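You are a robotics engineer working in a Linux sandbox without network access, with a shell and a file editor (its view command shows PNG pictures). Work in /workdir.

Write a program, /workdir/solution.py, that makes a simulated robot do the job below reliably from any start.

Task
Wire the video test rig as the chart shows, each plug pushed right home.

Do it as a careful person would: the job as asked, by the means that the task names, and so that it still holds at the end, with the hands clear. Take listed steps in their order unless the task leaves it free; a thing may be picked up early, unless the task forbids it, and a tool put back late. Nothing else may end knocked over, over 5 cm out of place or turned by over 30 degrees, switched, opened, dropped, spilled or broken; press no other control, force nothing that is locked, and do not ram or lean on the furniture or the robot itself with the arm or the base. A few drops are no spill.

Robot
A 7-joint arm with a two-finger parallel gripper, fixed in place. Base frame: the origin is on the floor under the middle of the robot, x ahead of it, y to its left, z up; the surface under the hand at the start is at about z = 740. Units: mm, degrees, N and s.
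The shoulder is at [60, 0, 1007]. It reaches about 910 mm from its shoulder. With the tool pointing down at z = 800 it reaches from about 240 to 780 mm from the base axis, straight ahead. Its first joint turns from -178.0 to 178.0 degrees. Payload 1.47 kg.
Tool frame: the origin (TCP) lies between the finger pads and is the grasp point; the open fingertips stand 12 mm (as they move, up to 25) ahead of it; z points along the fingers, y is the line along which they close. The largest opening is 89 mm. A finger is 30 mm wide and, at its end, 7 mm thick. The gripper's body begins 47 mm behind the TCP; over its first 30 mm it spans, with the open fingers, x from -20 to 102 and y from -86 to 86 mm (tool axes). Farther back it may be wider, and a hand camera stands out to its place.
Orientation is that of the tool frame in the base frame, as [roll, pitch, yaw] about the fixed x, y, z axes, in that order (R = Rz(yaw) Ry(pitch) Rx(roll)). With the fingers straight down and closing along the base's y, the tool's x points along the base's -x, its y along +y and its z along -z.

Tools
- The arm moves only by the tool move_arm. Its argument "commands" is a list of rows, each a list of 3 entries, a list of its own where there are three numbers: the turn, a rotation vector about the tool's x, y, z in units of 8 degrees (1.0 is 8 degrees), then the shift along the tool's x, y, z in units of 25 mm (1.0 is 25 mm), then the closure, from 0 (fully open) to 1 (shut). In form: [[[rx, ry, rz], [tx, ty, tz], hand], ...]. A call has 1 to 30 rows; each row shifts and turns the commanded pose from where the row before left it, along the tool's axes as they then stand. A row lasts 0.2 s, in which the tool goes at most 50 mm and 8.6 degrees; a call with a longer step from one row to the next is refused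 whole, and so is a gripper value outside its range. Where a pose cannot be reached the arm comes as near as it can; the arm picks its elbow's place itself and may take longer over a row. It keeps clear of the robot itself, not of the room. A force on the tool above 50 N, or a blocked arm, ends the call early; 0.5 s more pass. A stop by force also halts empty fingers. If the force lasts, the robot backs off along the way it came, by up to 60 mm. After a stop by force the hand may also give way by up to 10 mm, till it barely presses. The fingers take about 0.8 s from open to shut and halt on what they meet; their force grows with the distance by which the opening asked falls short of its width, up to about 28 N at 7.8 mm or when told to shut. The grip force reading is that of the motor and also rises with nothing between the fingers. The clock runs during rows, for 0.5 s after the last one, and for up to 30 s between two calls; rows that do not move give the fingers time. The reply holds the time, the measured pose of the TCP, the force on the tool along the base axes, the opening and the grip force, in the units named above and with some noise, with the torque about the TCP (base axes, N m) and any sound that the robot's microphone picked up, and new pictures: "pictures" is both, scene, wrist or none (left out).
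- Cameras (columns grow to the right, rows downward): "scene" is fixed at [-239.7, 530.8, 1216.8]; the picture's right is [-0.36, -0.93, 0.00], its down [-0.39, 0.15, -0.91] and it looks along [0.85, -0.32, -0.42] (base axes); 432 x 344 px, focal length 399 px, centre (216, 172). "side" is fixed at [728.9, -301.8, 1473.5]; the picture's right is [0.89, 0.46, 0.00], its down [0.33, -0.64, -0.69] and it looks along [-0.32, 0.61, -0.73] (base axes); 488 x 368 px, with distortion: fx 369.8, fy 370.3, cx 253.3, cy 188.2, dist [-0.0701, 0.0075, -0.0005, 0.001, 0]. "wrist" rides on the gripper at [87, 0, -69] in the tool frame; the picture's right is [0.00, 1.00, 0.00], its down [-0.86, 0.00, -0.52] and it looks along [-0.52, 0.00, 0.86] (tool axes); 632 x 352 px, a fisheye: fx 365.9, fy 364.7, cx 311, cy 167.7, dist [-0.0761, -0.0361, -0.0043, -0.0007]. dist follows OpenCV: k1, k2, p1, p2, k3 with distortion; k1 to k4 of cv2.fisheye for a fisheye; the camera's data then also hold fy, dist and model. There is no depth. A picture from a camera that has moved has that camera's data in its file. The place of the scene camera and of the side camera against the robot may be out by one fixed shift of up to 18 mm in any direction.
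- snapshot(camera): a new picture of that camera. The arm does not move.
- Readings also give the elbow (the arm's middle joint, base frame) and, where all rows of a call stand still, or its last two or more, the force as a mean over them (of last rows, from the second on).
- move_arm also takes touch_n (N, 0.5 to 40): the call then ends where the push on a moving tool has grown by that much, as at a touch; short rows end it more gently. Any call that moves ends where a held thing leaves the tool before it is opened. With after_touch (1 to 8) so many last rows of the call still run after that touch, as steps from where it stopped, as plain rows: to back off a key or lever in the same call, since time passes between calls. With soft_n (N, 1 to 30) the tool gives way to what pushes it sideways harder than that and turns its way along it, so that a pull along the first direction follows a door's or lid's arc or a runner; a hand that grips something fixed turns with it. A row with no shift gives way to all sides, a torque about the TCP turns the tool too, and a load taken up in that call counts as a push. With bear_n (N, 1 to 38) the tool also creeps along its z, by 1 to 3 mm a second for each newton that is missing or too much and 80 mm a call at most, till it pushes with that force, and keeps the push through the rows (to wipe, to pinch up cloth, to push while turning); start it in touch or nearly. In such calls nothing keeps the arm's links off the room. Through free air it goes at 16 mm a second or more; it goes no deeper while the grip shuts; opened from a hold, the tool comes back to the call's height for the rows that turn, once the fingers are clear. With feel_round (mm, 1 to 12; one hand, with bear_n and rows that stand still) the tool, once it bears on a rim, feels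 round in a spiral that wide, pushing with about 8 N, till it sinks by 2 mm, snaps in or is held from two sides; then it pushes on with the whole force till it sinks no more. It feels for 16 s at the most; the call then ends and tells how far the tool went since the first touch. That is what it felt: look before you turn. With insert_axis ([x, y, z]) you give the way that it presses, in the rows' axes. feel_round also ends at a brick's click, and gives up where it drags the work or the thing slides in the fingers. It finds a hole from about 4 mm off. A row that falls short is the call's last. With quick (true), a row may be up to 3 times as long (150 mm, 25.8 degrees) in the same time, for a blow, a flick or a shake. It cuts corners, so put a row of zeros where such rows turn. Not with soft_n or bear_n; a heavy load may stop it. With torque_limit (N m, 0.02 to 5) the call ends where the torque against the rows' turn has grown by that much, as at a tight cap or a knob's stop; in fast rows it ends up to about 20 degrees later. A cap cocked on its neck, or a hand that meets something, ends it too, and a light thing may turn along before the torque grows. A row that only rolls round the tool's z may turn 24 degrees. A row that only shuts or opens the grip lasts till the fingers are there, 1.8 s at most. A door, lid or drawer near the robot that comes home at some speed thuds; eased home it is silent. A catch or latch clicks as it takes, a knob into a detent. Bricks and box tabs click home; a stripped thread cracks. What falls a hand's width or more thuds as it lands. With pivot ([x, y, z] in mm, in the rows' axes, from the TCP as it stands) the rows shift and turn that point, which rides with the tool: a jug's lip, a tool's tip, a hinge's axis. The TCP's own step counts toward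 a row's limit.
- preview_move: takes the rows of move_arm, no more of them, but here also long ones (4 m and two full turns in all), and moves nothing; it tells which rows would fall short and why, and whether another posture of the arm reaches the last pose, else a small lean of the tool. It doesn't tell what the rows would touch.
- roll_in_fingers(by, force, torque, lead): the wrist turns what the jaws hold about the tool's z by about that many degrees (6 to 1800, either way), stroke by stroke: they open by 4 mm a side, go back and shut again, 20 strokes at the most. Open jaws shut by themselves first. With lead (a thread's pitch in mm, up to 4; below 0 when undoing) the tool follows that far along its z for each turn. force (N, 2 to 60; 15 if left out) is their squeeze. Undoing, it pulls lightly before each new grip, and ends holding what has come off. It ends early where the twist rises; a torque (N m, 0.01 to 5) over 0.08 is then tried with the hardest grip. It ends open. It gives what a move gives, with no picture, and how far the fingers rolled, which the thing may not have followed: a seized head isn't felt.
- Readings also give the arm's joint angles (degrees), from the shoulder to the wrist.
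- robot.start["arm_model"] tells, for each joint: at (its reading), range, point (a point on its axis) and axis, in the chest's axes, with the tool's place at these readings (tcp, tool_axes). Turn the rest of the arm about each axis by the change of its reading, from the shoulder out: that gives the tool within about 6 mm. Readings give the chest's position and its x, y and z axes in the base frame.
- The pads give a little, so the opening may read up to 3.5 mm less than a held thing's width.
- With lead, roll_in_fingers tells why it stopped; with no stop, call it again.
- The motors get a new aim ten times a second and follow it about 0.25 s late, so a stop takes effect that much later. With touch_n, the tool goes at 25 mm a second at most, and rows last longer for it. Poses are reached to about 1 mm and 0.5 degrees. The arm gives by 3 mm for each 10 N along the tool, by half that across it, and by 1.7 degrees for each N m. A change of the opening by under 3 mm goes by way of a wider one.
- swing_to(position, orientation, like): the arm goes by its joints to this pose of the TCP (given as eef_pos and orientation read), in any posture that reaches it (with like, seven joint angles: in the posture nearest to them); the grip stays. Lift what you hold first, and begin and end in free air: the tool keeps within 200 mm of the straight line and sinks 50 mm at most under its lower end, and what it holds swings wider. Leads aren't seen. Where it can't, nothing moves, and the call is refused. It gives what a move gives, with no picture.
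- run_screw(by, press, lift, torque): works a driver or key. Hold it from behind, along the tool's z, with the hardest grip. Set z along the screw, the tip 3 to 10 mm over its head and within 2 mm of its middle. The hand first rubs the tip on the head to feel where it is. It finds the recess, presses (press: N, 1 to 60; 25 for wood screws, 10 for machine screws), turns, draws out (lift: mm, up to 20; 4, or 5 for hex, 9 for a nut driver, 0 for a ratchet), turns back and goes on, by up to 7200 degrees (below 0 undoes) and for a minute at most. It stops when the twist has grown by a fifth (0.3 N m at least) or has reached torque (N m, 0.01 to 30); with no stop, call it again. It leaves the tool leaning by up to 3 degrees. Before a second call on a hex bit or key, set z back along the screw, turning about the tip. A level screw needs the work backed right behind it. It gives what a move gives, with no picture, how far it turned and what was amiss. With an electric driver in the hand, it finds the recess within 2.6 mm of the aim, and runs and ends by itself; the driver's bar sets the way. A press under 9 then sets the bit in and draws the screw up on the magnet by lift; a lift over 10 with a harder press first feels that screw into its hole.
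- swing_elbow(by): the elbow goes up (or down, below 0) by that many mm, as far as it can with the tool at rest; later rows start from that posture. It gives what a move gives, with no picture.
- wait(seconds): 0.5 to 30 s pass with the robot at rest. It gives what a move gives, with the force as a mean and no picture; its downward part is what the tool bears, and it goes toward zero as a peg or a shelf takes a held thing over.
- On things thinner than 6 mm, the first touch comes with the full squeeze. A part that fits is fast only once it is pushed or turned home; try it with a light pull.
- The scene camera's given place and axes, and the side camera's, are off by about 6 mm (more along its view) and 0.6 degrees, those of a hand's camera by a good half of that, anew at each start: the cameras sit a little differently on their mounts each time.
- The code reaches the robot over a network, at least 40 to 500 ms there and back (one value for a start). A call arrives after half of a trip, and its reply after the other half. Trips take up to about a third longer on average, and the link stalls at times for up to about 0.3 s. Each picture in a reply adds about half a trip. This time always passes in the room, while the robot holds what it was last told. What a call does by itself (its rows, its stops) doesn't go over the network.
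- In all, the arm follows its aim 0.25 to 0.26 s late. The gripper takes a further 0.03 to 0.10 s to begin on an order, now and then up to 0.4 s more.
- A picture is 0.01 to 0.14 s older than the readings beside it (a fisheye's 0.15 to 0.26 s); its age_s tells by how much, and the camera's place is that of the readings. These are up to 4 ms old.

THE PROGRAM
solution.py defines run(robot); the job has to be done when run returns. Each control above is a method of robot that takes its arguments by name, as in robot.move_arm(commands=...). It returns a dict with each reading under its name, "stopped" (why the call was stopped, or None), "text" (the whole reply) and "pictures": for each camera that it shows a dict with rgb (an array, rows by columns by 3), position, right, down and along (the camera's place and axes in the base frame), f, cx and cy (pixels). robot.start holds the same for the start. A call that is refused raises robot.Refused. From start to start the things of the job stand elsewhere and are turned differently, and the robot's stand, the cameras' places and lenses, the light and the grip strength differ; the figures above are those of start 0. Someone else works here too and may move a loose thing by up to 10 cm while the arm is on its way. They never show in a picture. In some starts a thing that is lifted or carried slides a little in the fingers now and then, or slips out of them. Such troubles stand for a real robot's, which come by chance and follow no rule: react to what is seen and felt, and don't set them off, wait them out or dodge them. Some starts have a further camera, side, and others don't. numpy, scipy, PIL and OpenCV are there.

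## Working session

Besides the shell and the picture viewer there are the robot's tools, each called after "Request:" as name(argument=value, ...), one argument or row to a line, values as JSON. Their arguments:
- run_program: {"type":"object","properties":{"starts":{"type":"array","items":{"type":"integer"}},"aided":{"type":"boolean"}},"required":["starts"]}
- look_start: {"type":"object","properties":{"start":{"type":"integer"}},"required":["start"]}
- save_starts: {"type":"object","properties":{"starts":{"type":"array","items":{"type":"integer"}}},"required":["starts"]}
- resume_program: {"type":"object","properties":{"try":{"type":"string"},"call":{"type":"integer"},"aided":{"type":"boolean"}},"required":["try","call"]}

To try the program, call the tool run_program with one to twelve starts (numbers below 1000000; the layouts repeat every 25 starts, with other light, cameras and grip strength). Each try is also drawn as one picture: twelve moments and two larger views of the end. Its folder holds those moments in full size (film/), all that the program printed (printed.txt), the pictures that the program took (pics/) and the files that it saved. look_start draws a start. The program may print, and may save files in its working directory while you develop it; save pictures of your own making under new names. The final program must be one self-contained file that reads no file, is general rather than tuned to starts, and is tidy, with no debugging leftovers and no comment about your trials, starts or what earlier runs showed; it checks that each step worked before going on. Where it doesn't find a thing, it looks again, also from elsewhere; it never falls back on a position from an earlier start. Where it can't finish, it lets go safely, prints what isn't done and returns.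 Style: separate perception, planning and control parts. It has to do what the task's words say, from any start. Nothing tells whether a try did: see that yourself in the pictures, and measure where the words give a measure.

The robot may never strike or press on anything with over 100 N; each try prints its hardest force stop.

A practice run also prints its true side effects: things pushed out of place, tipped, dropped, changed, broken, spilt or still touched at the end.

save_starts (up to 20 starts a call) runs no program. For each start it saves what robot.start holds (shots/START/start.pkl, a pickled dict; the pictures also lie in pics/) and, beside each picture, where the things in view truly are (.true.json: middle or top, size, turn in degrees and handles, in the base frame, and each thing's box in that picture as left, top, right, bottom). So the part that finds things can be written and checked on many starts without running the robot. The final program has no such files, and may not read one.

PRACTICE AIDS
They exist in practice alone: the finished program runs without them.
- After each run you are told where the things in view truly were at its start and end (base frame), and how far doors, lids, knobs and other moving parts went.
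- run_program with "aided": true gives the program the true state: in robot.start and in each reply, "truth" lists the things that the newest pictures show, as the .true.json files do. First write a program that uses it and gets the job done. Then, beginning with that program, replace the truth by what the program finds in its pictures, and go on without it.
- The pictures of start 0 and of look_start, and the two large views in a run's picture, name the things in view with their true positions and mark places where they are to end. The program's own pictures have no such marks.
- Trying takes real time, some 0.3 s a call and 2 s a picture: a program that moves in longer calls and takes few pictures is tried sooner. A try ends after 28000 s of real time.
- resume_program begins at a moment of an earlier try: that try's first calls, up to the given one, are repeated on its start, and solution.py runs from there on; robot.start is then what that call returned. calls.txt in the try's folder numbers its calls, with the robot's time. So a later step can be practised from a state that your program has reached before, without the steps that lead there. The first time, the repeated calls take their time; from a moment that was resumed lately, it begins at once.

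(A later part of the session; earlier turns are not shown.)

View /tmp/sheet3016.png

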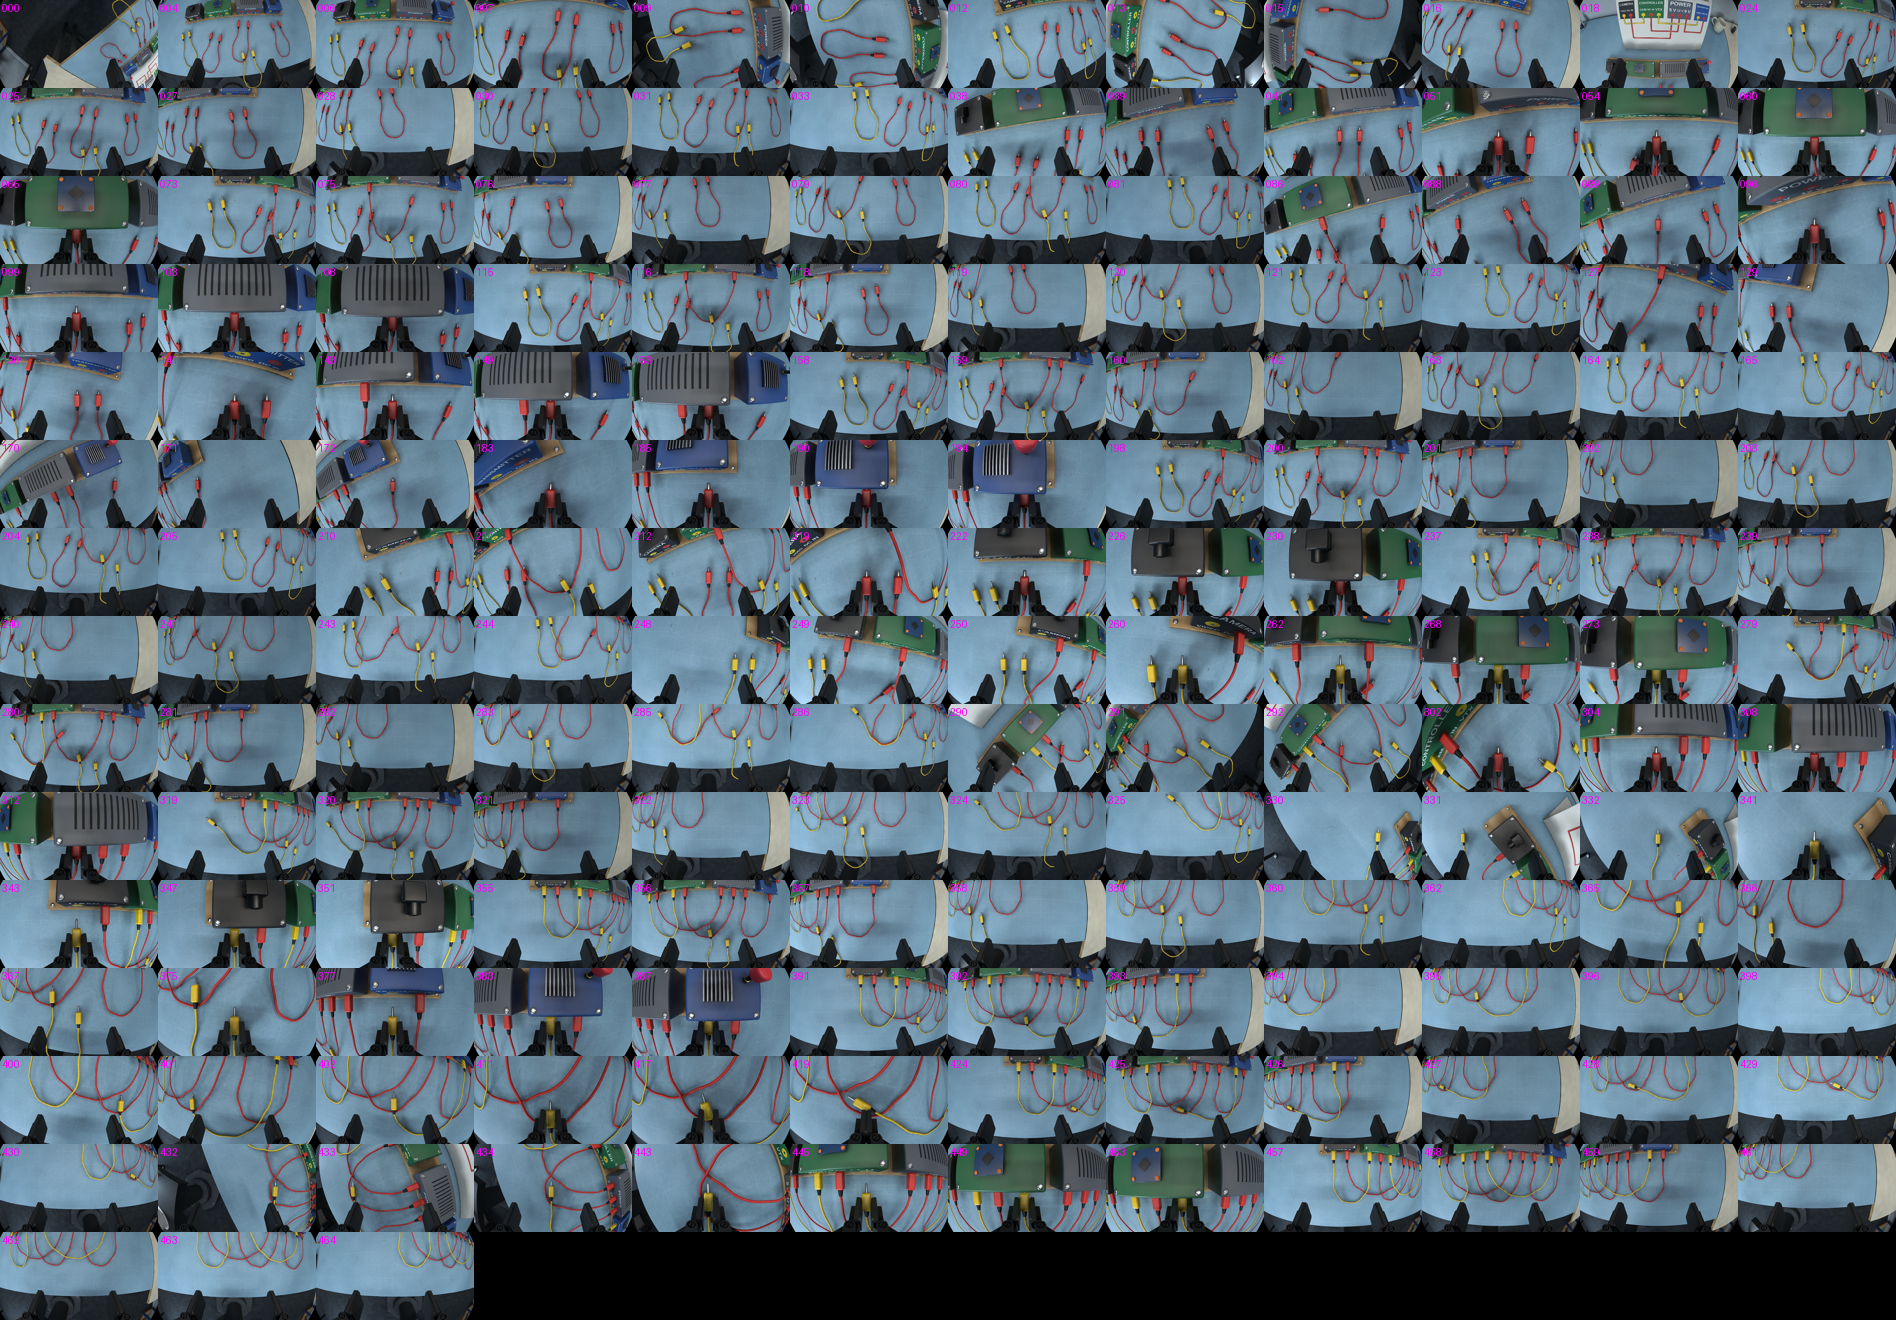

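View /tmp/sheet3012.png

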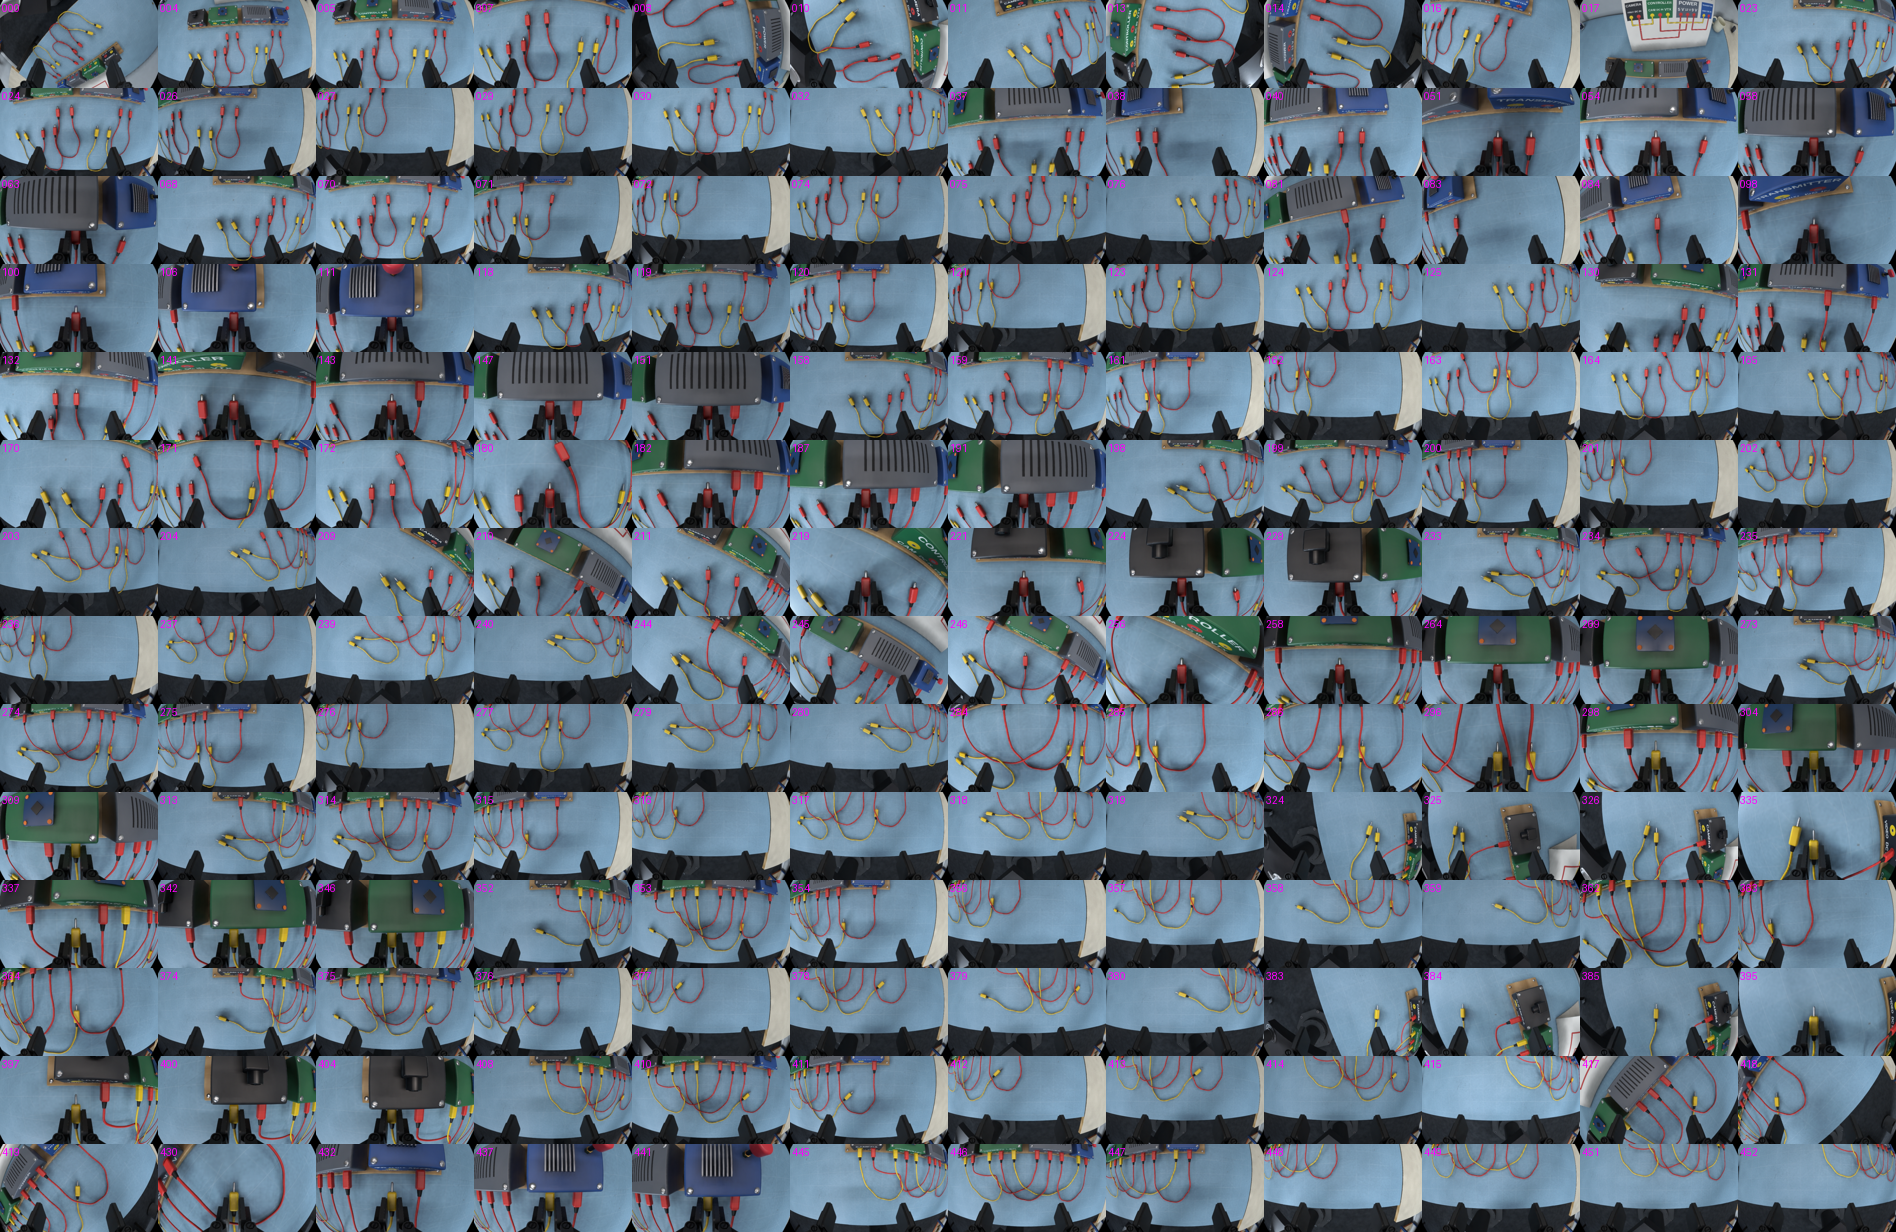

